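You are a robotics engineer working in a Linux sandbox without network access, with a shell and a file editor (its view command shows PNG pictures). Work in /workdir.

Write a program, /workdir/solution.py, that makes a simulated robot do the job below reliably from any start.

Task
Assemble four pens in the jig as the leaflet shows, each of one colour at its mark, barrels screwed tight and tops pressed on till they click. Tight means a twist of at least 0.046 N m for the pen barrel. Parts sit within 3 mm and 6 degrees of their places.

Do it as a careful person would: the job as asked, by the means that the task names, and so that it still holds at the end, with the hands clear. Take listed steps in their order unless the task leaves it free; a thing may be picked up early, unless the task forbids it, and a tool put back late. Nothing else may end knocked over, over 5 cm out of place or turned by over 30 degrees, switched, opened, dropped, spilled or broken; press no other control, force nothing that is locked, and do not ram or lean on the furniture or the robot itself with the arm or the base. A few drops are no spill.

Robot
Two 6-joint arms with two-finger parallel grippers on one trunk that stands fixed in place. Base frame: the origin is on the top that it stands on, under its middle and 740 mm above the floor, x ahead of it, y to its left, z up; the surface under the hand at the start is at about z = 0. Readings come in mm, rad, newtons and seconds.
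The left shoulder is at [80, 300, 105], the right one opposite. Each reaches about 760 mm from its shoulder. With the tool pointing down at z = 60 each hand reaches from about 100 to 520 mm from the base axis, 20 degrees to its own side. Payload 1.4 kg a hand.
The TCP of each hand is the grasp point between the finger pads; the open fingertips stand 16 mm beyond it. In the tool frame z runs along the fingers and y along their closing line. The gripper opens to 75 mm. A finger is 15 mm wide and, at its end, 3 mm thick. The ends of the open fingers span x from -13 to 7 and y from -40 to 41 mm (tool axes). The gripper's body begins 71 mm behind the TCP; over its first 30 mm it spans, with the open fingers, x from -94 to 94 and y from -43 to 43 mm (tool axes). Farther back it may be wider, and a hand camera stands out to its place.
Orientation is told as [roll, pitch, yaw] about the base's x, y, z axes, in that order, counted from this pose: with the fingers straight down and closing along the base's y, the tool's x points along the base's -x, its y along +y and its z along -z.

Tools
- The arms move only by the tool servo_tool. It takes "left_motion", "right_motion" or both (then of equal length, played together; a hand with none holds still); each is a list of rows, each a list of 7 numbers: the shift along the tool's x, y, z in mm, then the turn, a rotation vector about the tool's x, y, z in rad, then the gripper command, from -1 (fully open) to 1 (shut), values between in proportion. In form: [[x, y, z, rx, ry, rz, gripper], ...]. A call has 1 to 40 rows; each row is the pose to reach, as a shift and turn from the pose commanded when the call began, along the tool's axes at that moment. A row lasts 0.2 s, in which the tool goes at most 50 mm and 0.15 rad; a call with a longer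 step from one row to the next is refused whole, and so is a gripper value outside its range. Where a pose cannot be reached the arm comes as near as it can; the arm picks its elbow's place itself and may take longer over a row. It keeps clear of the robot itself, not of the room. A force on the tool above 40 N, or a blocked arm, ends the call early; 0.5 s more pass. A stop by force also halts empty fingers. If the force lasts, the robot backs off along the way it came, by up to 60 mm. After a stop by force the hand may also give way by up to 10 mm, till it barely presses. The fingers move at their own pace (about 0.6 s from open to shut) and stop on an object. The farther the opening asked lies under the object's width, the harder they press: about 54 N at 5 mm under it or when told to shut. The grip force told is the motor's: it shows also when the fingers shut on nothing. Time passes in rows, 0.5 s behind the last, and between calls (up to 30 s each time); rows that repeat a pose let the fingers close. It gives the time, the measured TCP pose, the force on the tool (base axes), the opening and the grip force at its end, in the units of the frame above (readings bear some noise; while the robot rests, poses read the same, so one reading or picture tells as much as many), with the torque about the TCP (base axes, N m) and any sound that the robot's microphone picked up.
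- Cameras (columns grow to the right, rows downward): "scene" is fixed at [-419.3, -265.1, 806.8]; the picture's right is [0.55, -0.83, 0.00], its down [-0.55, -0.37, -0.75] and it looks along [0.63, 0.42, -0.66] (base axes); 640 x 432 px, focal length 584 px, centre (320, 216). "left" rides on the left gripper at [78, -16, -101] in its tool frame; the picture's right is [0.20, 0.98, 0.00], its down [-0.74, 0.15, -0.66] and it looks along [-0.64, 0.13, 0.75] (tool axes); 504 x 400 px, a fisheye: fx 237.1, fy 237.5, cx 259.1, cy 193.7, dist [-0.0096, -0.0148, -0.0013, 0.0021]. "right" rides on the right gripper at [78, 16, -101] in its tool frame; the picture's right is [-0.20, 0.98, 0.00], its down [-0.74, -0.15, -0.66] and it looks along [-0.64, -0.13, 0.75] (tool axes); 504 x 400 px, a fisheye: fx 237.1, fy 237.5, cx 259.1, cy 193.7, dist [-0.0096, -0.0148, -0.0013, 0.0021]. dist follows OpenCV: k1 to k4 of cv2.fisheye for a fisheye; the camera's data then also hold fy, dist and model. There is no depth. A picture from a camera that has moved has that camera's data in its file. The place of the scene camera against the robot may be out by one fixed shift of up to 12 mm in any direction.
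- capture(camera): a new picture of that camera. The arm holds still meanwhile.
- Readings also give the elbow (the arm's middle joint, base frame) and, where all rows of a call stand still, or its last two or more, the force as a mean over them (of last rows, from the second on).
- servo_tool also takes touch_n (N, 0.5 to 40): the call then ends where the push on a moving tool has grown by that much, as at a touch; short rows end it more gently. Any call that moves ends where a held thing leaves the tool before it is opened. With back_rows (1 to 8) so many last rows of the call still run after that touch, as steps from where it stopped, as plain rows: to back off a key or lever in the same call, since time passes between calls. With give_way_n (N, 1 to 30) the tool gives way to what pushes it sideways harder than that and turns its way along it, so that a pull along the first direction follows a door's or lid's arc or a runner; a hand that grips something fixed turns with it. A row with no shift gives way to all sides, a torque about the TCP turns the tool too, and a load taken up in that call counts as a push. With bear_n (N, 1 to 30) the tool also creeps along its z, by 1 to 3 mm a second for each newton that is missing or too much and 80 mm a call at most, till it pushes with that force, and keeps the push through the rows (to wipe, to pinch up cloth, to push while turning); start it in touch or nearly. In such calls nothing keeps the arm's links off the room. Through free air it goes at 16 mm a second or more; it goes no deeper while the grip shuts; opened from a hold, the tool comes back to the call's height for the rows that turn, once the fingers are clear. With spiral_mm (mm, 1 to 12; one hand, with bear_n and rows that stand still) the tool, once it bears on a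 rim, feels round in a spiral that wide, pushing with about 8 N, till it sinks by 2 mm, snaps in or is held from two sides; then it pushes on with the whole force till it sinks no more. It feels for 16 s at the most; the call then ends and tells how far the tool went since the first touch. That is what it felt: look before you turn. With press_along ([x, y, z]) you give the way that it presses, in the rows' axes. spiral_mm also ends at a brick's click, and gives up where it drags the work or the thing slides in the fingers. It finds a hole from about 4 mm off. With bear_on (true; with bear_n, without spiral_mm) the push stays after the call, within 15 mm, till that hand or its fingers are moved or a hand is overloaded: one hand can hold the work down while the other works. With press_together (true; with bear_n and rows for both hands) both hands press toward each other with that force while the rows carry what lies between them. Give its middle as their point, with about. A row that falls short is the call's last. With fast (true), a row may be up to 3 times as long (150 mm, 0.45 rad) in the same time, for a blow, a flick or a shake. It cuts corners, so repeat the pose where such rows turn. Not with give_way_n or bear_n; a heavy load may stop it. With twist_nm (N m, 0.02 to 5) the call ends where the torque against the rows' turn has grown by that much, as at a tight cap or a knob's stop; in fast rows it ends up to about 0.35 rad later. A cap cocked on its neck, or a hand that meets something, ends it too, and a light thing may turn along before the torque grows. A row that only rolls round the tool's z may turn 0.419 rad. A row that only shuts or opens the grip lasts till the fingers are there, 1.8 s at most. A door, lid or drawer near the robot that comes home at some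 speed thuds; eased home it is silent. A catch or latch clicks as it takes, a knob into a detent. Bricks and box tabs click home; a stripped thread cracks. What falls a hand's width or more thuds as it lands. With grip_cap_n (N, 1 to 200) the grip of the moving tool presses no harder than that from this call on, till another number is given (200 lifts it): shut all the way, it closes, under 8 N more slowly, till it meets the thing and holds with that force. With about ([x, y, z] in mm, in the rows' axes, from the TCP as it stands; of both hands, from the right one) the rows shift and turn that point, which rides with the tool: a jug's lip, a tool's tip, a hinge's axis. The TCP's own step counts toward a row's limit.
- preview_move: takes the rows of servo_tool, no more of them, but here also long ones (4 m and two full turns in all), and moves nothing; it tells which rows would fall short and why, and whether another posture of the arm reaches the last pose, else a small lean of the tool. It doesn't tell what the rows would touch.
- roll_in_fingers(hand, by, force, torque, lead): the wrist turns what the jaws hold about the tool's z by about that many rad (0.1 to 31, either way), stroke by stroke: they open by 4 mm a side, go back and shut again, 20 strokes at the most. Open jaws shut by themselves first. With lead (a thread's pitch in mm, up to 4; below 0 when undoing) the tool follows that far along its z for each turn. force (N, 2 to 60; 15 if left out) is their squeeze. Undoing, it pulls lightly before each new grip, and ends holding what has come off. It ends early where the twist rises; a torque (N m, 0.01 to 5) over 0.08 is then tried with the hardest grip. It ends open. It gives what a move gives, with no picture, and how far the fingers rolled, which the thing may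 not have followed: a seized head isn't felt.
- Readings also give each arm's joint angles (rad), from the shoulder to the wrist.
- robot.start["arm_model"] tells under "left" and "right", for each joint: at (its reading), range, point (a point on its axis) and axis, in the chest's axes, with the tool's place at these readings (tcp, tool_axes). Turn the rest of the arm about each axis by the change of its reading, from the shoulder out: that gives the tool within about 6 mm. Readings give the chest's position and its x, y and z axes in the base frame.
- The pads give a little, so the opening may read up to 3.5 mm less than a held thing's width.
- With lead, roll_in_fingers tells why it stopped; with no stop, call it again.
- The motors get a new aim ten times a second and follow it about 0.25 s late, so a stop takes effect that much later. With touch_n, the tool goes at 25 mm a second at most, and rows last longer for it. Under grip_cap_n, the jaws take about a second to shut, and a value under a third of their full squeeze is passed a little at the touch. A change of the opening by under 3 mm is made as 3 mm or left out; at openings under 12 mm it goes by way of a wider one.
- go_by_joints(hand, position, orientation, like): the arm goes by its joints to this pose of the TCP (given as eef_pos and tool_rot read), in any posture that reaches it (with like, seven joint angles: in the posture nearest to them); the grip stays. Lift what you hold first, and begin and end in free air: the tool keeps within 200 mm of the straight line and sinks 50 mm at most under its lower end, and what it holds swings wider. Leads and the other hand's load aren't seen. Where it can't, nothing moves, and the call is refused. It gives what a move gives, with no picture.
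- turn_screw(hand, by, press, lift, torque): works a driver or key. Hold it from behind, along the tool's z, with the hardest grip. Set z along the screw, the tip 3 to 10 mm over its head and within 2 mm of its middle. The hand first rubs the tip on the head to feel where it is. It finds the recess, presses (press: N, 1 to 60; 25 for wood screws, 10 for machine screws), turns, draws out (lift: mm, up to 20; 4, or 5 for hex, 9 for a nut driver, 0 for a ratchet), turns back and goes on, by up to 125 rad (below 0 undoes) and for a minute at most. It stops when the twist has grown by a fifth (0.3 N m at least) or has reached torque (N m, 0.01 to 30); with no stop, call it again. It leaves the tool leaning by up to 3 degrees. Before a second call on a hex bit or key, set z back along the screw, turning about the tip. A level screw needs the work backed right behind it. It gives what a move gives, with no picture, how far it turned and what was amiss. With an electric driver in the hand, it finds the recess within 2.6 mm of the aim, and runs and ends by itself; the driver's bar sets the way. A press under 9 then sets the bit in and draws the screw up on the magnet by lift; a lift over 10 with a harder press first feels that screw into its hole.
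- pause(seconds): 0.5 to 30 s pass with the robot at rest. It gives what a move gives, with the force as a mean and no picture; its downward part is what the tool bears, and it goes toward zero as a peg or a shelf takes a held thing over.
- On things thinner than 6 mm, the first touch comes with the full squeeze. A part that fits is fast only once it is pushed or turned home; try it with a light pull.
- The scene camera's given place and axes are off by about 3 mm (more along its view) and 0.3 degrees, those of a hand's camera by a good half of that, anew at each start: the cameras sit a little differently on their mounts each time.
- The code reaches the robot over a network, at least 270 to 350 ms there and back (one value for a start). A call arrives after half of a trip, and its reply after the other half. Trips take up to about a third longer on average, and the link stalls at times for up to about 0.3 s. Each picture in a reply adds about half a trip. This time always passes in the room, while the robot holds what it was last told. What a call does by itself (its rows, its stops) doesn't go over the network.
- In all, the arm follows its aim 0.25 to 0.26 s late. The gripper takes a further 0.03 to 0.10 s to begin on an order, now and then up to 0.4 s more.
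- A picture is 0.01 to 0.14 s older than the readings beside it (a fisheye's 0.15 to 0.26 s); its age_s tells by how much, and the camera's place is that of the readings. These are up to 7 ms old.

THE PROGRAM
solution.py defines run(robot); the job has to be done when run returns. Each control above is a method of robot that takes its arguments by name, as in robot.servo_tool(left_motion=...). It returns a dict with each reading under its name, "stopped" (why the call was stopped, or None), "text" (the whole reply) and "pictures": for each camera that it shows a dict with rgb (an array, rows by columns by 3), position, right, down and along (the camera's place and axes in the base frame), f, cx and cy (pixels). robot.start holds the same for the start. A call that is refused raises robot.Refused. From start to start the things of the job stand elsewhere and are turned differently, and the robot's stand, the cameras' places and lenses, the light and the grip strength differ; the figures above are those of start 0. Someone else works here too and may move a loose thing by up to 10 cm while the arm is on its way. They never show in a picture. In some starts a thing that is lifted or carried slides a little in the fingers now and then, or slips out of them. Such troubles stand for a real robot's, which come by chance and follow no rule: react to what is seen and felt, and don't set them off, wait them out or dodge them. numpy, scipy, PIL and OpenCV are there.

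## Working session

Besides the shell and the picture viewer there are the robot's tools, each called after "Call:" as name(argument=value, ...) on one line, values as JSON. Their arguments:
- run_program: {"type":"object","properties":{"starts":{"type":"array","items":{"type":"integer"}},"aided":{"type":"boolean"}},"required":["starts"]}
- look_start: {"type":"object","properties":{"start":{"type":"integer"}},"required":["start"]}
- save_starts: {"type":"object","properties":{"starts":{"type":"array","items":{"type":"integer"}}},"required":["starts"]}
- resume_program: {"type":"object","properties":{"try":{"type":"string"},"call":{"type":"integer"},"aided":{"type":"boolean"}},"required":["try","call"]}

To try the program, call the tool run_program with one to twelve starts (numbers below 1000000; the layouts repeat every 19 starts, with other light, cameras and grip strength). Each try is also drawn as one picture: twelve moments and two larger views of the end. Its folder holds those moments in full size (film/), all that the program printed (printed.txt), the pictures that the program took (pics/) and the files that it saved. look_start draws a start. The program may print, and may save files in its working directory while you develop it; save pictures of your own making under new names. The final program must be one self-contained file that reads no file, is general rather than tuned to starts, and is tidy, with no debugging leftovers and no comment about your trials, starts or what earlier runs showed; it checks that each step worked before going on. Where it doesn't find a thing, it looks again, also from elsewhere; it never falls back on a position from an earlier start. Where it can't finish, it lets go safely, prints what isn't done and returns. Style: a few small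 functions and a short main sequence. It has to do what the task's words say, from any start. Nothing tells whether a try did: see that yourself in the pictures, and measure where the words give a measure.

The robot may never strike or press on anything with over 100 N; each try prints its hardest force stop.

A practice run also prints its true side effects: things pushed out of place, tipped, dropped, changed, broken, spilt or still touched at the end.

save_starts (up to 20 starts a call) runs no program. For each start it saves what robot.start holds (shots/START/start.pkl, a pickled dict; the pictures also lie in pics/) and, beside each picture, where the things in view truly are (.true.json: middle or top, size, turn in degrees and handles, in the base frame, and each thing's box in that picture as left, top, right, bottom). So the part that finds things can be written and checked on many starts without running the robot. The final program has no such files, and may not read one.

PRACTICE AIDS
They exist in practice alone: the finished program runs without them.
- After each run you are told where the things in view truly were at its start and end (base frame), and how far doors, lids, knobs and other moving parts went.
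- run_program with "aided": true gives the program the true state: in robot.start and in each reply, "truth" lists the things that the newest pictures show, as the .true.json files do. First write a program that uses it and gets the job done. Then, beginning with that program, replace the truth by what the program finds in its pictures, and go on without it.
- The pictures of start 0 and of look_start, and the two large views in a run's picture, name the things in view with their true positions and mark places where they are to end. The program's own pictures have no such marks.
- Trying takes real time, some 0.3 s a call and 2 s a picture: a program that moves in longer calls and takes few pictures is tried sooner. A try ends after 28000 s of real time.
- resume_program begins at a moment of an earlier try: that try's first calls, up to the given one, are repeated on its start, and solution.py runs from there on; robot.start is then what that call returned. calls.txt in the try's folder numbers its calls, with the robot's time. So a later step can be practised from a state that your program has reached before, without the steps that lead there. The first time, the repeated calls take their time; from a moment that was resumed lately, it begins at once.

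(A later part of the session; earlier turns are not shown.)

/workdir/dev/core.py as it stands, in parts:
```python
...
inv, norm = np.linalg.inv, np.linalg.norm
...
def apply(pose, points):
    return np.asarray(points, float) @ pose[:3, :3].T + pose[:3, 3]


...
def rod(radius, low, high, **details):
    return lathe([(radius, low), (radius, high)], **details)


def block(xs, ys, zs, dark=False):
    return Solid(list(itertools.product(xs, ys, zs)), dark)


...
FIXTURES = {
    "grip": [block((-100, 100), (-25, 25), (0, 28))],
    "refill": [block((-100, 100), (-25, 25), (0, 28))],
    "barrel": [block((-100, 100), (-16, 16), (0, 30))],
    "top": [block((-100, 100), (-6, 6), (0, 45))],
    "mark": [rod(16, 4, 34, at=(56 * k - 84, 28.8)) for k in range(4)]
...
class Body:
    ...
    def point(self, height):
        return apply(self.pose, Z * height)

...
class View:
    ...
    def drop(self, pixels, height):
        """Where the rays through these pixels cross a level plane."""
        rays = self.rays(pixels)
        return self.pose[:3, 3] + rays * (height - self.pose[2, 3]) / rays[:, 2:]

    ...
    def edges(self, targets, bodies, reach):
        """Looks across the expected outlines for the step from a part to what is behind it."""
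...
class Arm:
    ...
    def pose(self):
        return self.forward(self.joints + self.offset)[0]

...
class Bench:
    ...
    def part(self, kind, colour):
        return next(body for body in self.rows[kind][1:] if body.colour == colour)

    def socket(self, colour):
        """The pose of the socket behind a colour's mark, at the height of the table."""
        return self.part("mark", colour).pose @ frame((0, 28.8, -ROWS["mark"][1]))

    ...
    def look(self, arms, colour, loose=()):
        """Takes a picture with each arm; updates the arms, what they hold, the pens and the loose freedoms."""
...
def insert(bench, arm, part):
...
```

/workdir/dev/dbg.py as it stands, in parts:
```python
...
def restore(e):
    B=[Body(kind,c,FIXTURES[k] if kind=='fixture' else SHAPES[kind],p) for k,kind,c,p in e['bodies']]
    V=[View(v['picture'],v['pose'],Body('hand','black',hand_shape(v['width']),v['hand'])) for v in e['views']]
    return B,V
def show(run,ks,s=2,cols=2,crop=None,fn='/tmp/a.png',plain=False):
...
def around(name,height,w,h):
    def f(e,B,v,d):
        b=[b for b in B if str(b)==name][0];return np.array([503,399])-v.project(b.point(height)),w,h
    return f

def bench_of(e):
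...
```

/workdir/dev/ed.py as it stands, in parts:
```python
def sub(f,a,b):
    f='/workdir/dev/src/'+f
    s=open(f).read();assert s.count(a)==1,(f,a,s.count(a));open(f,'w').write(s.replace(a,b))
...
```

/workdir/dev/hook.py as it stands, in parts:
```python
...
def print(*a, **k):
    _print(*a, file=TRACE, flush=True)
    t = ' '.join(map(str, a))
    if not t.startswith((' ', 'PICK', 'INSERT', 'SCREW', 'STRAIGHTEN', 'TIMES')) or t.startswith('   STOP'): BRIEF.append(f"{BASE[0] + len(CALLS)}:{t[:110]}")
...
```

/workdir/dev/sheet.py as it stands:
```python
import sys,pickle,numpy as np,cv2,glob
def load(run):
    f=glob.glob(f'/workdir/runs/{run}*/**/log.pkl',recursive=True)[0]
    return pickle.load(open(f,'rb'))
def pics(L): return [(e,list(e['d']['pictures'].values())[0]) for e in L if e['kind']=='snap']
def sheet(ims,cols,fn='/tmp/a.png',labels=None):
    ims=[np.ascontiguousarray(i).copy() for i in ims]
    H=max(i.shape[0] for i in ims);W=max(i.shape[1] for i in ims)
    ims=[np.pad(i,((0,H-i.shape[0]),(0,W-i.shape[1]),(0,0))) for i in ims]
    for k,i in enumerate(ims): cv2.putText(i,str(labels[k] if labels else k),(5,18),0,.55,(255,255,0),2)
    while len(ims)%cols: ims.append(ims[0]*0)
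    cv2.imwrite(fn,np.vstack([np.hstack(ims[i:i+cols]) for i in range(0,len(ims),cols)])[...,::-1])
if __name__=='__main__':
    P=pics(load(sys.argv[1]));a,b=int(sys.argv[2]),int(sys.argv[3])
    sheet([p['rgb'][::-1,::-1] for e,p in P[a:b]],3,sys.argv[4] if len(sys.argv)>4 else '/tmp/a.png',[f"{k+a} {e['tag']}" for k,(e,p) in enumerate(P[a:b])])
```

View /tmp/a.png

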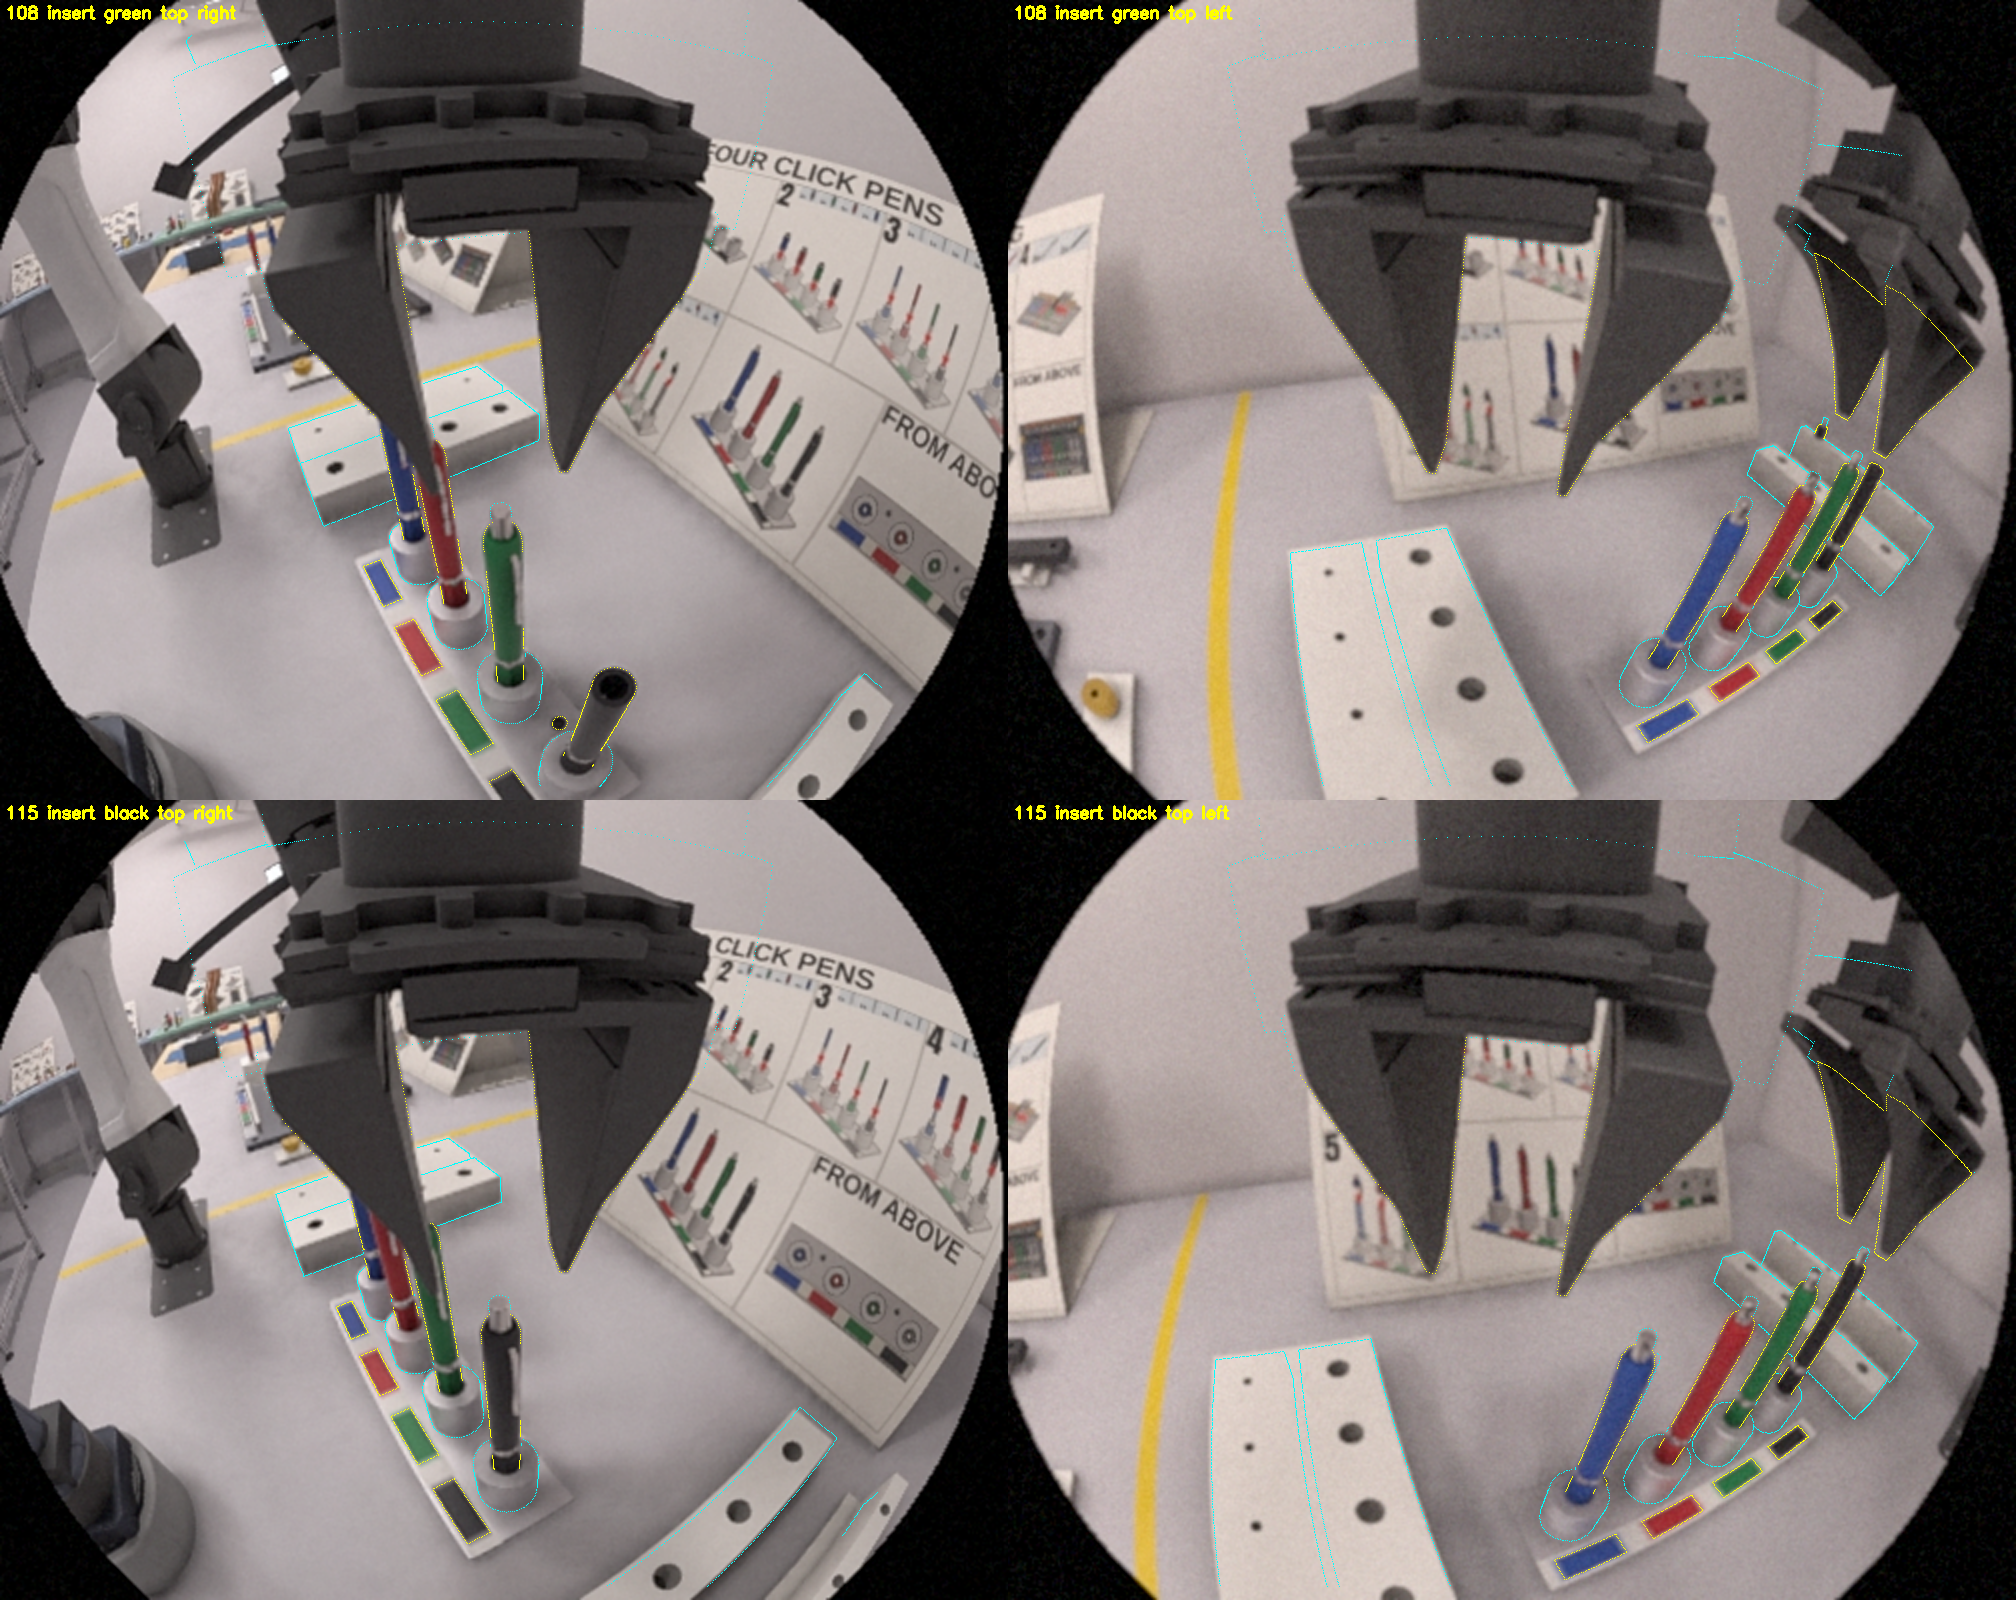

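```bash
cd /workdir/dev && cat > /tmp/holes.py <<'E'
import sys;sys.path.insert(0,'/workdir/dev')
from dbg import *
import core
S=pickle.load(open('/tmp/leanS.pkl','rb'))
def holes(r,z): return [rod(r,z,z+0.02,dark=True,at=(50*k-75,0)) for k in range(4)]
base={k:list(v) for k,v in FIXTURES.items()}
# measure radius and height
for kind,r0,z0 in (('grip',7.3,28),('refill',2.7,28),('barrel',7.3,30)):
    res=[]
    for s,k,col,e,t in S[::3]:
        B,V=restore(e)
        fx=[b for b,d in zip(B,e['bodies']) if d[0]==kind and d[1]=='fixture'][0]
        fx.solids=base[kind]+holes(r0,z0)
        for v in V:
            try: idx,loc,pix,out=v.edges([fx],B+[w.hand for w in V],4)
            except ValueError: continue
            if len(idx)<15: continue
            for h in range(4):
                m=abs(loc[:,0]-(50*h-75))<20
                if m.sum()<0.7*2*np.pi*r0/1.5: continue
                P=apply(inv(fx.pose),v.drop(pix[m],z0))[:,:2]-(50*h-75,0)
                A=np.c_[2*P,np.ones(len(P))];c=np.linalg.lstsq(A,(P**2).sum(1),rcond=None)[0]
                d=apply(inv(fx.pose),v.pose[:3,3])-(50*h-75,0,z0)
                res.append((c[0],c[1],np.sqrt(c[2]+c[0]**2+c[1]**2),d[0]/d[2],d[1]/d[2],m.sum()))
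    res=np.array(res);print(kind,len(res));print(np.median(res,0),res.std(0))
    print(res[:14])
E
python3 /tmp/holes.py
```

```text
grip 75
[ 0.95  0.02  7.17 -0.55 -0.04 30.  ] [0.96 1.91 0.3  0.27 0.77 2.26]
[[ 0.7   0.29  7.35 -0.64 -0.01 29.  ]
 [ 0.95  0.54  7.31 -0.88 -0.01 28.  ]
 [ 1.06  4.23  6.34 -0.27 -1.66 24.  ]
 [ 0.49  3.64  6.5  -0.11 -1.34 29.  ]
 [ 1.69  4.33  6.46 -0.56 -1.34 25.  ]
 [ 0.57 -0.63  7.37 -0.24  0.18 22.  ]
 [ 0.65 -0.47  7.35 -0.46  0.18 30.  ]
 [ 0.83 -0.28  7.3  -0.68  0.18 30.  ]
 [ 0.9  -0.03  7.13 -0.9   0.18 29.  ]
 [ 1.28  0.62  7.07 -0.12 -0.95 30.  ]
 [ 1.05  0.37  6.77 -0.36 -0.95 30.  ]
 [ 1.26 -0.06  6.92 -0.6  -0.95 30.  ]
 [ 0.63 -0.55  6.77 -0.83 -0.95 30.  ]
 [ 0.68 -1.39  7.51 -0.26  0.66 30.  ]]
refill 25
[ 0.77  0.12  2.81 -0.52 -0.08 11.  ] [0.46 0.68 0.16 0.19 0.41 0.94]
[[ 0.51  0.17  2.76 -0.46 -0.08 11.  ]
 [ 0.57  0.36  2.71 -0.68 -0.08 10.  ]
 [ 1.4   0.54  3.38 -0.36 -1.23  8.  ]
 [ 0.77 -0.45  3.05 -0.25  0.4  11.  ]
 [ 1.02 -0.43  2.97 -0.47  0.4  11.  ]
 [ 1.68 -0.5   3.04 -0.68  0.4  11.  ]
 [ 0.6  -0.26  2.97 -0.46 -0.07 11.  ]
 [ 0.52 -0.24  2.79 -0.68 -0.07 11.  ]
 [ 0.42 -0.4   2.81 -0.9  -0.07 11.  ]
 [ 0.18  0.28  3.03 -0.1  -1.39 11.  ]
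 [ 0.29 -1.62  3.02 -0.31  0.17 11.  ]
 [ 0.77 -1.26  2.86 -0.53  0.17 11.  ]
 [ 1.34 -0.79  2.76 -0.75  0.17  8.  ]
 [ 0.24 -0.88  2.9  -0.31 -0.08 11.  ]]
barrel 33
[-0.09  0.25  6.48 -0.54  0.05 30.  ] [1.13 1.4  0.24 0.25 0.76 3.06]
[[-0.06  0.23  6.57 -0.51  0.02 29.  ]
 [ 0.1   0.1   6.45 -0.74  0.02 28.  ]
 [ 0.41  0.25  6.16 -0.97  0.02 30.  ]
 [-0.04 -0.18  6.17 -0.24  1.8  22.  ]
 [ 0.24  0.63  6.62 -0.76  0.29 30.  ]
 [ 0.06 -0.65  6.37 -0.25  1.82 29.  ]
 [ 0.2  -0.66  6.23 -0.31  1.8  22.  ]
 [-0.74  1.62  6.75 -0.32  0.05 22.  ]
 [-1.78  1.73  6.78 -0.55  0.05 30.  ]
 [-2.73  1.79  6.71 -0.77  0.05 30.  ]
 [ 0.04 -0.93  6.07 -0.31  1.57 26.  ]
 [-1.81  2.29  6.8  -0.54  0.06 30.  ]
 [-2.7   2.34  6.79 -0.76  0.06 30.  ]
 [ 0.09 -0.9   6.12 -0.31  1.57 27.  ]]
```

```bash
cd /workdir/dev && cat > /tmp/holes2.py <<'E'
import sys;sys.path.insert(0,'/workdir/dev')
from dbg import *
import core
S=pickle.load(open('/tmp/leanS.pkl','rb'))
def holes(r,z): return [rod(r,z,z+0.02,dark=True,at=(50*k-75,0)) for k in range(4)]
def setfx(zg,zr,zb):
    FIXTURES['grip']=[block((-100,100),(-25,25),(0,zg))]+holes(7.3,zg)
    FIXTURES['refill']=[block((-100,100),(-25,25),(0,zr))]+holes(2.8,zr)
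    FIXTURES['barrel']=[block((-100,100),(-16,16),(0,zb))]+holes(6.55,zb)
def trial(S):
    R=[];sup=[]
    for s,k,col,e,t in S:
        b=bench_of(e);b.look(b.eyes,col);top=b.part('top',col)
        R.append((top.point(27)-b.socket(col)[:3,3])[:2]-t);sup.append([b.support[b.rows[k][0]] for k in ('grip','refill','barrel')]+[sum(b.support.values())])
    R=np.array(R);return R.mean(0),R.std(0),np.mean(sup,0)
if __name__=='__main__':
    sub=S[::3]
    print('none',trial(sub))
    for z in eval(sys.argv[1]):
        setfx(*z);print(z,trial(sub),flush=True)
E
python3 /tmp/holes2.py "[(28,28,30),(27,27,30),(26,26,30)]" & python3 /tmp/holes2.py "[(29,29,30),(27,27,29),(27,27,31)]"; wait
```

```text
none (array([ 0.05, -0.98]), array([0.41, 1.15]), array([   0.  ,    0.  ,    0.  , 1100.13]))
(28, 28, 30) (array([0.58, 0.3 ]), array([0.31, 0.57]), array([ 160.44,   32.83,   83.84, 1347.53]))
none (array([ 0.05, -0.98]), array([0.41, 1.15]), array([   0.  ,    0.  ,    0.  , 1100.13]))
(29, 29, 30) (array([ 0.47, -0.01]), array([0.31, 0.55]), array([ 164.66,   32.91,   85.26, 1366.39]))
(27, 27, 29) (array([0.86, 0.42]), array([0.33, 0.58]), array([ 152.57,   32.48,   74.34, 1307.13]))
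(27, 27, 30) (array([0.69, 0.61]), array([0.33, 0.62]), array([ 154.66,   32.73,   81.36, 1322.63]))
(27, 27, 31) (array([0.55, 0.78]), array([0.35, 0.68]), array([ 155.58,   32.54,   84.4 , 1331.29]))
(26, 26, 30) (array([0.81, 0.88]), array([0.34, 0.69]), array([ 148.53,   32.57,   79.1 , 1294.23]))
```

```bash
cd /workdir/dev && python3 /tmp/holes2.py "[(30,30,30),(31,31,31),(30,30,31)]" & python3 /tmp/holes2.py "[(31,31,30),(32,32,32),(30,30,32)]"; wait; python3 -c "
import json,glob
for t in json.load(open(glob.glob('/workdir/shots/0/pics/*scene*.true.json')[0])):
    print(t if isinstance(t,str) else {k:t[k] for k in t if k in('name','centre','size','top','foot_top_z','middle')})
" | sort -u | head -40
```

```text
none (array([ 0.05, -0.98]), array([0.41, 1.15]), array([   0.  ,    0.  ,    0.  , 1100.13]))
(30, 30, 30) (array([ 0.34, -0.36]), array([0.31, 0.6 ]), array([ 167.11,   32.59,   85.95, 1376.65]))
none (array([ 0.05, -0.98]), array([0.41, 1.15]), array([   0.  ,    0.  ,    0.  , 1100.13]))
(31, 31, 30) (array([ 0.2, -0.7]), array([0.32, 0.59]), array([ 166.26,   32.82,   85.87, 1377.82]))
(31, 31, 31) (array([ 0.08, -0.54]), array([0.38, 0.69]), array([ 164.91,   32.8 ,   83.33, 1375.59]))
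(32, 32, 32) (array([-0.23, -0.76]), array([0.47, 0.87]), array([ 157.99,   32.73,   74.23, 1350.76]))
(30, 30, 32) (array([ 0.08, -0.09]), array([0.43, 0.82]), array([ 164.38,   32.65,   79.08, 1368.3 ]))
(30, 30, 31) (array([ 0.21, -0.2 ]), array([0.36, 0.7 ]), array([ 166.04,   32.74,   84.65, 1377.2 ]))
things
time_s
```

```bash
cd /workdir/runs && head -16 017_start29/trace.txt | cut -c1-200; grep -v "settle\|roll" 017_start29/trace.txt | grep -A75 "PICK blue top" | cut -c1-250; grep -B3 -A6 "out of reach" 017_start29/trace.txt | head -30 | cut -c1-200; cat 017_start22/trace.txt | cut -c1-200 | tail -12; ls 017_start22/pics | head -40
```

```text
  mark [160.45  17.98] -90.0 ['blue', 'red', 'green', 'black'] 
  top [ 239.24 -231.88] -0.2 ['blue', 'green', 'red', 'black'] 
  grip [239.25 203.02] -0.1 ['red', 'black', 'blue', 'green'] [ 5.69  1.21 12.7  18.05]
  barrel [ 239.13 -161.75] -0.2 ['black', 'red', 'green', 'blue'] 
  refill [239.7  263.48] -0.3 ['green', 'blue', 'black', 'red'] 
  left [  4.58  -5.9   -2.93 -36.26  -9.17  44.1 ]
  right [  8.85  13.23 -11.32 -19.49  54.43  -3.48]
  left [  8.34 -12.28  -2.2  -36.71 -10.75  46.35]
  right [ 12.69   9.34  -6.7  -27.71  47.68   0.66]
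  left [ 10.03 -11.87 -12.98 -28.41  -5.76  44.23]
  right [ 10.08   9.5   -8.95 -24.66  31.54   1.44]
 mount [-1.07  1.63 -1.32]
 mount [-0.34 -2.82 -0.46]
PICK black grip call 14 robot None real 68
  plan [('left', 5, -58), ('left', 5, -118), ('left', 5, 1), ('right', 24, 61), ('right', 30, 121)]
  look 1 call 17 sup 25/574 miss [-1.46 -0.04 29.57] foot 3.0 lean [ 0. -0.] off [ -1. -19.   4. -41. -13.  43.] sock  TRUE ([205.0, 205.0, 33.0], -60.0, 0, [3.0, 63.0])
PICK blue top call 442 robot 1302.9 real 1601
  plan [('right', 19, 89), ('right', 21, 109), ('left', 30, -70), ('left', 30, -90), ('left', 33, -110)]
  look 77 call 446 sup 17/478 miss [14.76 -1.12 32.32] foot 15.0 lean [-0. -0.] off [ -5.  14.  -6. -30.  42. -12.] sock  TRUE ([155.0, -232.0, 42.0], -90.0, 0, [15.0, 69.0])
   TEXT 447 ["right hand out of reach, approached as far as the arm can: row 3 (row 3: the arm would meet the robot's body; short by 9.0 mm and 0.0 rad)"]
blue top: the right arm did not get through: out of reach
  truth scene [('pen top', [155.0, -232.0, 42.0], -90.0, 0), ('pen top', [255.0, -232.0, 42.0], -90.0, 0), ('pen top', [205.0, -232.0, 42.0], -90.0, 0), ('pen top', [305.0, -232.0, 42.0], -90.0, 0)]
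  truth left [('pen top', [155.0, -232.0, 42.0], -90.0, 0), ('pen top', [255.0, -232.0, 42.0], -90.0, 0), ('pen top', [205.0, -232.0, 42.0], -90.0, 0), ('pen top', [305.0, -232.0, 42.0], -90.0, 0)]
  truth right [('pen top', [155.0, -232.0, 42.0], -90.0, 0), ('pen top', [255.0, -232.0, 42.0], -90.0, 0), ('pen top', [205.0, -232.0, 42.0], -90.0, 0), ('pen top', [305.0, -232.0, 42.0], -90.0, 0)]
PICK blue top call 450 robot None real 1615
  plan [('right', 19, 89), ('right', 21, 109), ('left', 30, -70), ('left', 30, -90), ('left', 33, -110)]
blue top: the right arm cannot reach over [ 165. -235.]
  truth scene [('pen top', [155.0, -232.0, 42.0], -90.0, 0), ('pen top', [255.0, -232.0, 42.0], -90.0, 0), ('pen top', [205.0, -232.0, 42.0], -90.0, 0), ('pen top', [305.0, -232.0, 42.0], -90.0, 0)]
  truth left [('pen top', [155.0, -232.0, 42.0], -90.0, 0), ('pen top', [255.0, -232.0, 42.0], -90.0, 0), ('pen top', [205.0, -232.0, 42.0], -90.0, 0), ('pen top', [305.0, -232.0, 42.0], -90.0, 0)]
  truth right [('pen top', [155.0, -232.0, 42.0], -90.0, 0), ('pen top', [255.0, -232.0, 42.0], -90.0, 0), ('pen top', [205.0, -232.0, 42.0], -90.0, 0), ('pen top', [305.0, -232.0, 42.0], -90.0, 0)]
PICK blue top call 453 robot None real 1620
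  plan [('right', 19, 89), ('right', 21, 109), ('left', 30, -70), ('left', 30, -90), ('left', 33, -110)]
  look 80 call 459 sup 23/144 miss [ 9.12  2.28 28.66] foot 15.0 lean [ 0. -0.] off [ -1.  -4.  24. -59.  -9.  30.] sock  TRUE ([155.0, -232.0, 42.0], -90.0, 0, [15.0, 69.0])
  look 81 call 461 sup 22/144 miss [-0.24 -0.29  1.25] foot 15.0 lean [0. 0.] off [ -2.  -6.  28. -63.  -8.  31.] sock  TRUE ([155.0, -232.0, 42.0], -90.0, 0, [15.0, 69.0])
    grip (0, 50) 11.9 53.0
INSERT blue top call 463 robot 1354.1 real 1648
  look 82 call 471 sup 17/1418 miss [-4.2   3.25 42.14] lean [-0.01  0.01] hold [-0.63 -0.04  1.92] [-0.51 -0.  ] pen [-0.32  0.7 ] foot 146.1 TRUE ([176.0, 104.0, 174.0], -89.0, 1, [147.0, 201.0])
  look 83 call 477 sup 19/1383 miss [-1.2  -0.91  4.92] lean [-0.  0.] hold [-0.75 -0.02  2.26] [-0.51 -0.  ] pen [-0.02  1.71] foot 108.9 TRUE ([179.0, 102.0, 137.0], -89.0, 0, [110.0, 164.0])
  look 84 call 480 sup 20/1381 miss [ 0.56 -0.66  4.87] lean [-0.01  0.  ] hold [-0.86  0.    2.45] [-0.51 -0.  ] pen [-0.2   2.68] foot 108.8 TRUE ([181.0, 104.0, 137.0], -89.0, 1, [109.0, 164.0])
  lower 119 left 0.7 off [-0.76  0.72] F [-0.8, 1.0, -0.4] w 11.9
  lower 114.5 left 5.2 off [ 2.57 -3.22] F [-3.4, 2.5, -0.7] w 11.9
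    press 14 [1.4, -0.8, 13.4] [ 2.  6.  1. 12. 10. -4.] 
   TEXT 484 ['heard: snap']
    press 22 [1.9, -3.2, 18.3] [ 0. 12. 11. 22. 13. -7.] heard: snap
    press 0 [-1.7, 1.5, 0.1] [-2. -3.  3.  8. -6.  0.] heard: snap
    grip (36,) 35.7 0.0
  look 85 call 489 sup 39/1327 miss [19.83 -1.34 26.71] foot 96.5 lean [-0.01  0.01] off [ 12. -22.  12. -46.   0.  46.] sock [-0.13  1.02] TRUE ([180.0, 103.0, 124.0], -89.0, 1, [97.0, 151.0])
  match [0.82 0.72 0.55 0.41 0.31 0.22 0.14 0.07 0.01 0.   0.   0.  ]
STRAIGHTEN blue top call 489 robot None real 1727
PICK red top call 489 robot None real 1727
  plan [('right', 14, 69), ('right', 14, 89), ('right', 17, 109), ('left', 35, -70), ('left', 37, -90), ('left', 42, -110)]
  look 86 call 493 sup 20/299 miss [ 7.25 -2.33 30.21] foot 15.0 lean [ 0. -0.] off [  6.   5.  -8. -25.  39.  -6.] sock  TRUE ([255.0, -232.0, 42.0], -90.0, 0, [15.0, 69.0])
  look 87 call 495 sup 20/283 miss [-4.2  -2.78  0.19] foot 15.0 lean [-0.  0.] off [  8.   9. -12. -23.  42.  -4.] sock  TRUE ([255.0, -232.0, 42.0], -90.0, 0, [15.0, 69.0])
  look 88 call 497 sup 22/281 miss [-4.06 -2.63  0.31] foot 15.0 lean [-0.  0.] off [  7.   9. -12. -22.  42.  -4.] sock  TRUE ([255.0, -232.0, 42.0], -90.0, 0, [15.0, 69.0])
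  look 89 call 499 sup 18/277 miss [-3.36 -2.12  0.26] foot 15.0 lean [-0.  0.] off [  8.   9. -13. -21.  43.  -2.] sock  TRUE ([255.0, -232.0, 42.0], -90.0, 0, [15.0, 69.0])
  look 90 call 501 sup 19/271 miss [-3.25 -1.82  0.25] foot 15.0 lean [-0.  0.] off [  9.  11. -14. -21.  45.  -3.] sock  TRUE ([255.0, -232.0, 42.0], -90.0, 0, [15.0, 69.0])
  look 91 call 503 sup 20/275 miss [-2.85 -1.58  0.38] foot 15.0 lean [-0.  0.] off [  9.   7. -12. -22.  45.  -4.] sock  TRUE ([255.0, -232.0, 42.0], -90.0, 0, [15.0, 69.0])
  look 92 call 505 sup 18/254 miss [-1.72 -0.2   0.  ] foot 15.0 lean [-0.  0.] off [  6.   8. -11. -23.  44.  -5.] sock  TRUE ([255.0, -232.0, 42.0], -90.0, 0, [15.0, 69.0])
    grip (0, 50) 11.9 53.1
INSERT red top call 507 robot 1484.8 real 1771
  look 93 call 514 sup 12/1065 miss [ 3.54 -3.86 33.22] lean [-0.04  0.01] hold [ 0.2   0.06 -0.82] [-0.26  0.  ] pen [ 0.13 -0.55] foot 137.2 TRUE ([184.0, 43.0, 165.0], -82.0, 3, [138.0, 193.0])
  look 94 call 521 sup 9/1002 miss [3.83 0.34 7.25] lean [-0.02 -0.01] hold [ 0.55  0.08 -1.1 ] [-0.26  0.  ] pen [-0.01 -1.14] foot 111.3 TRUE ([184.0, 47.0, 140.0], -83.0, 2, [112.0, 167.0])
  look 95 call 525 sup 1/991 miss [ 1.5  -1.02  4.36] lean [-0.01 -0.  ] hold [ 0.55  0.08 -1.1 ] [-0.26  0.  ] pen [-0.08 -0.87] foot 108.4 TRUE ([182.0, 46.0, 137.0], -83.0, 2, [109.0, 164.0])
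  look 96 call 528 sup 2/991 miss [ 0.36 -1.15  4.89] lean [-0.01  0.  ] hold [ 0.55  0.08 -1.24] [-0.26  0.  ] pen [-0.11 -0.52] foot 108.9 TRUE ([181.0, 47.0, 137.0], -82.0, 3, [110.0, 165.0])
  lower 119 left 0.0 off [0.9  2.11] F [-0.2, -0.8, -0.2] w 11.9
  lower 114.5 left 4.2 off [0.78 1.38] F [-1.0, -4.8, -2.5] w 11.9
    press 14 [0.2, 0.0, 11.2] [2. 4. 2. 1. 4. 0.] 
   TEXT 532 ['heard: snap']
    press 22 [1.1, 1.1, 19.7] [ 2.  6.  7.  2.  5. -1.] heard: snap
    press 0 [0.3, 1.0, 0.9] [-0. -0.  3. -1. -0. -0.] heard: snap
    grip (36,) 36.0 0.1
  look 97 call 537 sup 27/981 miss [12.18  0.58 29.92] foot 96.5 lean [0.   0.01] off [ -6.  -6.  27. -42.  38. -21.] sock [0.78 0.62] TRUE ([181.0, 49.0, 124.0], -82.0, 2, [97.0, 152.0])
  match [0.75 0.66 0.52 0.4  0.3  0.22 0.14 0.08 0.03 0.01 0.   0.  ]
STRAIGHTEN red top call 537 robot None real 1848
PICK black top call 537 robot None real 1848
  plan [('right', 12, 69), ('right', 12, 89), ('right', 17, 109), ('left', 40, -70), ('left', 42, -90)]
  look 98 call 541 sup 23/397 miss [16.62  1.27 40.15] foot 15.0 lean [-0.  0.] off [ 12.  12. -15. -20.  42.  -2.] sock  TRUE ([305.0, -232.0, 42.0], -90.0, 0, [15.0, 69.0])
  look 99 call 543 sup 17/362 miss [ 1.26  1.01 -0.19] foot 15.0 lean [-0.  0.] off [ 14.  19. -23. -11.  46.   1.] sock  TRUE ([305.0, -232.0, 42.0], -90.0, 0, [15.0, 69.0])
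    grip (0, 50) 11.9 53.0
INSERT black top call 545 robot 1594.2 real 1866
  look 100 call 551 sup 19/1262 miss [ 3.04 -4.36 31.78] lean [0.   0.02] hold [ 1.73  0.07 -0.05] [-0.24  0.01] pen [ 0.29 -0.64] foot 135.8 TRUE ([184.0, -70.0, 164.0], -87.0, 1, [136.0, 191.0])
  look 101 call 556 sup 15/1229 miss [ 1.09 -0.9   5.17] lean [0. 0.] hold [ 1.62  0.12 -0.31] [-0.24  0.  ] pen [0.38 0.31] foot 109.2 TRUE ([182.0, -65.0, 137.0], -88.0, 0, [110.0, 164.0])
  look 102 call 559 sup 15/1239 miss [-0.21 -1.86  5.18] lean [0. 0.] hold [ 1.6   0.16 -0.2 ] [-0.25  0.  ] pen [0.64 2.32] foot 109.1 TRUE ([181.0, -64.0, 137.0], -88.0, 0, [110.0, 164.0])
  look 103 call 562 sup 15/1250 miss [ 0.38 -1.57  5.94] lean [-0. -0.] hold [ 1.59  0.16 -0.28] [-0.25  0.  ] pen [1.08 4.01] foot 109.9 TRUE ([182.0, -62.0, 138.0], -88.0, 0, [111.0, 165.0])
  lower 119 left 0.7 off [-0.45 -0.6 ] F [0.5, -1.4, -0.9] w 11.9
  lower 114.5 left 4.9 off [-1.08 -1.12] F [-1.6, -5.5, -0.6] w 11.9
    press 14 [0.6, 0.7, 11.7] [ 0.  4.  1.  4.  3. -2.] 
   TEXT 566 ['heard: snap']
    press 22 [-0.2, -0.4, 19.3] [ 1.  5.  6.  8.  4. -2.] heard: snap
    press 0 [0.7, 0.1, 0.9] [-1.  2.  1.  8. -1. -1.] heard: snap
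    grip (36,) 36.0 0.1
  look 104 call 571 sup 39/1175 miss [14.15 -0.18 28.85] foot 96.5 lean [0. 0.] off [ -5.   6.  -1. -23.  44. -19.] sock [ 0.59 -1.19] TRUE ([180.0, -66.0, 124.0], -88.0, 0, [97.0, 151.0])
  match [0.77 0.71 0.58 0.45 0.33 0.25 0.17 0.11 0.05 0.02 0.01 0.  ]
STRAIGHTEN black top call 571 robot None real 1931
{'green': 'refill: it is not in'}
TIMES {'servo_tool': [394, 1577.792483329773, 5858], 'capture': [181, 263.2735071182251, 0]} total 1938.454473733902 cpu 77.455114665
  look 28 call 153 sup 129/1154 miss [11.57  0.07 26.76] foot 18.0 lean [-0.01  0.03] off [  1.  -5.   9. -47.  -9.  39.] sock [-0.46  1.51] TRUE ([179.0, -62.0, 67.0], -132.0, 1, [18.0, 116.0])
  match [0.7  0.65 0.61 0.57 0.53 0.49 0.46 0.42 0.38 0.35 0.32 0.29]
PICK green refill call 153 robot None real 671
green refill: it is out of reach
  truth scene [('ink refill', [204.0, 264.0, 52.0], -90.0, 1), ('ink refill', [304.0, 264.0, 52.0], -90.0, 1), ('ink refill', [154.0, 264.0, 52.0], -90.0, 1), ('ink refill', [179.0, -62.0, 67.0], -132
  truth left [('ink refill', [204.0, 264.0, 52.0], -90.0, 1), ('ink refill', [304.0, 264.0, 52.0], -90.0, 1), ('ink refill', [154.0, 264.0, 52.0], -90.0, 1), ('ink refill', [179.0, -62.0, 67.0], -132.
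  truth right [('ink refill', [204.0, 264.0, 52.0], -90.0, 1), ('ink refill', [304.0, 264.0, 52.0], -90.0, 1), ('ink refill', [154.0, 264.0, 52.0], -90.0, 1), ('ink refill', [179.0, -62.0, 67.0], -132
PICK green refill call 156 robot None real 676
green refill: it is out of reach
  truth scene [('ink refill', [204.0, 264.0, 52.0], -90.0, 1), ('ink refill', [304.0, 264.0, 52.0], -90.0, 1), ('ink refill', [154.0, 264.0, 52.0], -90.0, 1), ('ink refill', [179.0, -62.0, 67.0], -132
  truth left [('ink refill', [204.0, 264.0, 52.0], -90.0, 1), ('ink refill', [304.0, 264.0, 52.0], -90.0, 1), ('ink refill', [154.0, 264.0, 52.0], -90.0, 1), ('ink refill', [179.0, -62.0, 67.0], -132.
  truth right [('ink refill', [204.0, 264.0, 52.0], -90.0, 1), ('ink refill', [304.0, 264.0, 52.0], -90.0, 1), ('ink refill', [154.0, 264.0, 52.0], -90.0, 1), ('ink refill', [179.0, -62.0, 67.0], -132
PICK green refill call 159 robot None real 681
green refill: it is out of reach
  truth scene [('ink refill', [204.0, 264.0, 52.0], -90.0, 1), ('ink refill', [304.0, 264.0, 52.0], -90.0, 1), ('ink refill', [154.0, 264.0, 52.0], -90.0, 1), ('ink refill', [179.0, -62.0, 67.0], -132
  truth left [('ink refill', [204.0, 264.0, 52.0], -90.0, 1), ('ink refill', [304.0, 264.0, 52.0], -90.0, 1), ('ink refill', [154.0, 264.0, 52.0], -90.0, 1), ('ink refill', [179.0, -62.0, 67.0], -132.
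  truth right [('ink refill', [204.0, 264.0, 52.0], -90.0, 1), ('ink refill', [304.0, 264.0, 52.0], -90.0, 1), ('ink refill', [154.0, 264.0, 52.0], -90.0, 1), ('ink refill', [179.0, -62.0, 67.0], -132
PICK green refill call 162 robot None real 686
green refill: it is out of reach
  truth scene [('ink refill', [204.0, 264.0, 52.0], -90.0, 1), ('ink refill', [304.0, 264.0, 52.0], -90.0, 1), ('ink refill', [154.0, 264.0, 52.0], -90.0, 1), ('ink refill', [179.0, -62.0, 67.0], -132
  truth left [('ink refill', [204.0, 264.0, 52.0], -90.0, 1), ('ink refill', [304.0, 264.0, 52.0], -90.0, 1), ('ink refill', [154.0, 264.0, 52.0], -90.0, 1), ('ink refill', [179.0, -62.0, 67.0], -132.
  truth right [('ink refill', [204.0, 264.0, 52.0], -90.0, 1), ('ink refill', [304.0, 264.0, 52.0], -90.0, 1), ('ink refill', [154.0, 264.0, 52.0], -90.0, 1), ('ink refill', [179.0, -62.0, 67.0], -132
PICK red refill call 165 robot None real 691
  plan [('left', 8, -28), ('left', 8, 0), ('left', 8, -57), ('left', 8, 28)]
  look 33 call 169 sup 66/188 miss [ 3.71 -1.13 37.7 ] foot 3.0 lean [-0.02 -0.01] off [ -8. -15.   2. -39. -19.  33.] sock  TRUE ([304.0, 264.0, 52.0], -90.0, 1, [3.0, 101.0])
--
PICK blue top call 442 robot 1302.9 real 1601
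  plan [('right', 19, 89), ('right', 21, 109), ('left', 30, -70), ('left', 30, -90), ('left', 33, -110)]
  look 77 call 446 sup 17/478 miss [14.76 -1.12 32.32] foot 15.0 lean [-0. -0.] off [ -5.  14.  -6. -30.  42. -12.] sock  TRUE ([155.0, -232.0, 42.0], -90.0, 0, [15.0, 69.0])
   TEXT 447 ["right hand out of reach, approached as far as the arm can: row 3 (row 3: the arm would meet the robot's body; short by 9.0 mm and 0.0 rad)"]
Traceback (most recent call last):
  File "solution.py", line 1315, in run
    try: _run(Spy(robot))
         ~~~~^^^^^^^^^^^^
  File "solution.py", line 1183, in run
    bench.survey()
    ~~~~~~~~~~~~^^
  File "solution.py", line 767, in survey
    raise Trouble("could not find the jig and all four racks")
<run_path>.Trouble: could not find the jig and all four racks
CRASH Trouble('could not find the jig and all four racks')
TIMES {'servo_tool': [19, 192.82281517982483, 302], 'capture': [16, 39.34572219848633, 0]} total 473.1323912143707 cpu 193.429139447
000_left.json
000_left.png
000_right.json
000_right.png
000_scene.json
000_scene.png
004_left.json
004_left.png
008_right.json
008_right.png
010_left.json
010_left.png
013_right.json
013_right.png
015_left.json
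015_left.png
018_right.json
018_right.png
021_left.json
021_left.png
023_right.json
023_right.png
026_left.json
026_left.png
030_right.json
030_right.png
033_left.json
033_left.png
035_right.json
035_right.png
038_left.json
038_left.png
040_right.json
040_right.png
043_left.json
043_left.png
045_right.json
045_right.png
```

```bash
cd /workdir/dev && grep -A16 "PICK red top" ../runs/017_start29/trace.txt | cut -c1-150; python3 -c "
from dbg import *
show('017_start29',[86,87,91,92,93,95],s=3,cols=4,crop=around('red top',35,160,150))
"
```

```text
PICK red top call 489 robot None real 1727
  plan [('right', 14, 69), ('right', 14, 89), ('right', 17, 109), ('left', 35, -70), ('left', 37, -90), ('left', 42, -110)]
  look 86 call 493 sup 20/299 miss [ 7.25 -2.33 30.21] foot 15.0 lean [ 0. -0.] off [  6.   5.  -8. -25.  39.  -6.] sock  TRUE ([255.0, -232.0, 42.0],
    settle [-4.24 -2.65 -0.99] [-4.1   1.2   2.36 16.06  2.89  4.43]
  look 87 call 495 sup 20/283 miss [-4.2  -2.78  0.19] foot 15.0 lean [-0.  0.] off [  8.   9. -12. -23.  42.  -4.] sock  TRUE ([255.0, -232.0, 42.0],
    settle [-3.63 -2.36 -0.68] [-2.69 -2.43  3.92 12.76  3.23 -0.52]
  look 88 call 497 sup 22/281 miss [-4.06 -2.63  0.31] foot 15.0 lean [-0.  0.] off [  7.   9. -12. -22.  42.  -4.] sock  TRUE ([255.0, -232.0, 42.0],
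    settle [-3.27 -2.43 -0.62] [-0.31  0.09  1.83 13.57  7.2  -0.66]
  look 89 call 499 sup 18/277 miss [-3.36 -2.12  0.26] foot 15.0 lean [-0.  0.] off [  8.   9. -13. -21.  43.  -2.] sock  TRUE ([255.0, -232.0, 42.0],
    settle [-2.86 -2.09 -0.5 ] [-0.99 -2.41  3.31 10.14  5.31 -0.07]
  look 90 call 501 sup 19/271 miss [-3.25 -1.82  0.25] foot 15.0 lean [-0.  0.] off [  9.  11. -14. -21.  45.  -3.] sock  TRUE ([255.0, -232.0, 42.0],
    settle [-2.06 -1.99 -0.39] [-1.08 -2.43  3.04  7.11  6.2   0.69]
  look 91 call 503 sup 20/275 miss [-2.85 -1.58  0.38] foot 15.0 lean [-0.  0.] off [  9.   7. -12. -22.  45.  -4.] sock  TRUE ([255.0, -232.0, 42.0],
    settle [-1.05 -1.03 -0.17] [ 0.98  2.53 -1.52  6.73  5.16  0.25]
  look 92 call 505 sup 18/254 miss [-1.72 -0.2   0.  ] foot 15.0 lean [-0.  0.] off [  6.   8. -11. -23.  44.  -5.] sock  TRUE ([255.0, -232.0, 42.0],
    grip (0, 50) 11.9 53.1
INSERT red top call 507 robot 1484.8 real 1771
```

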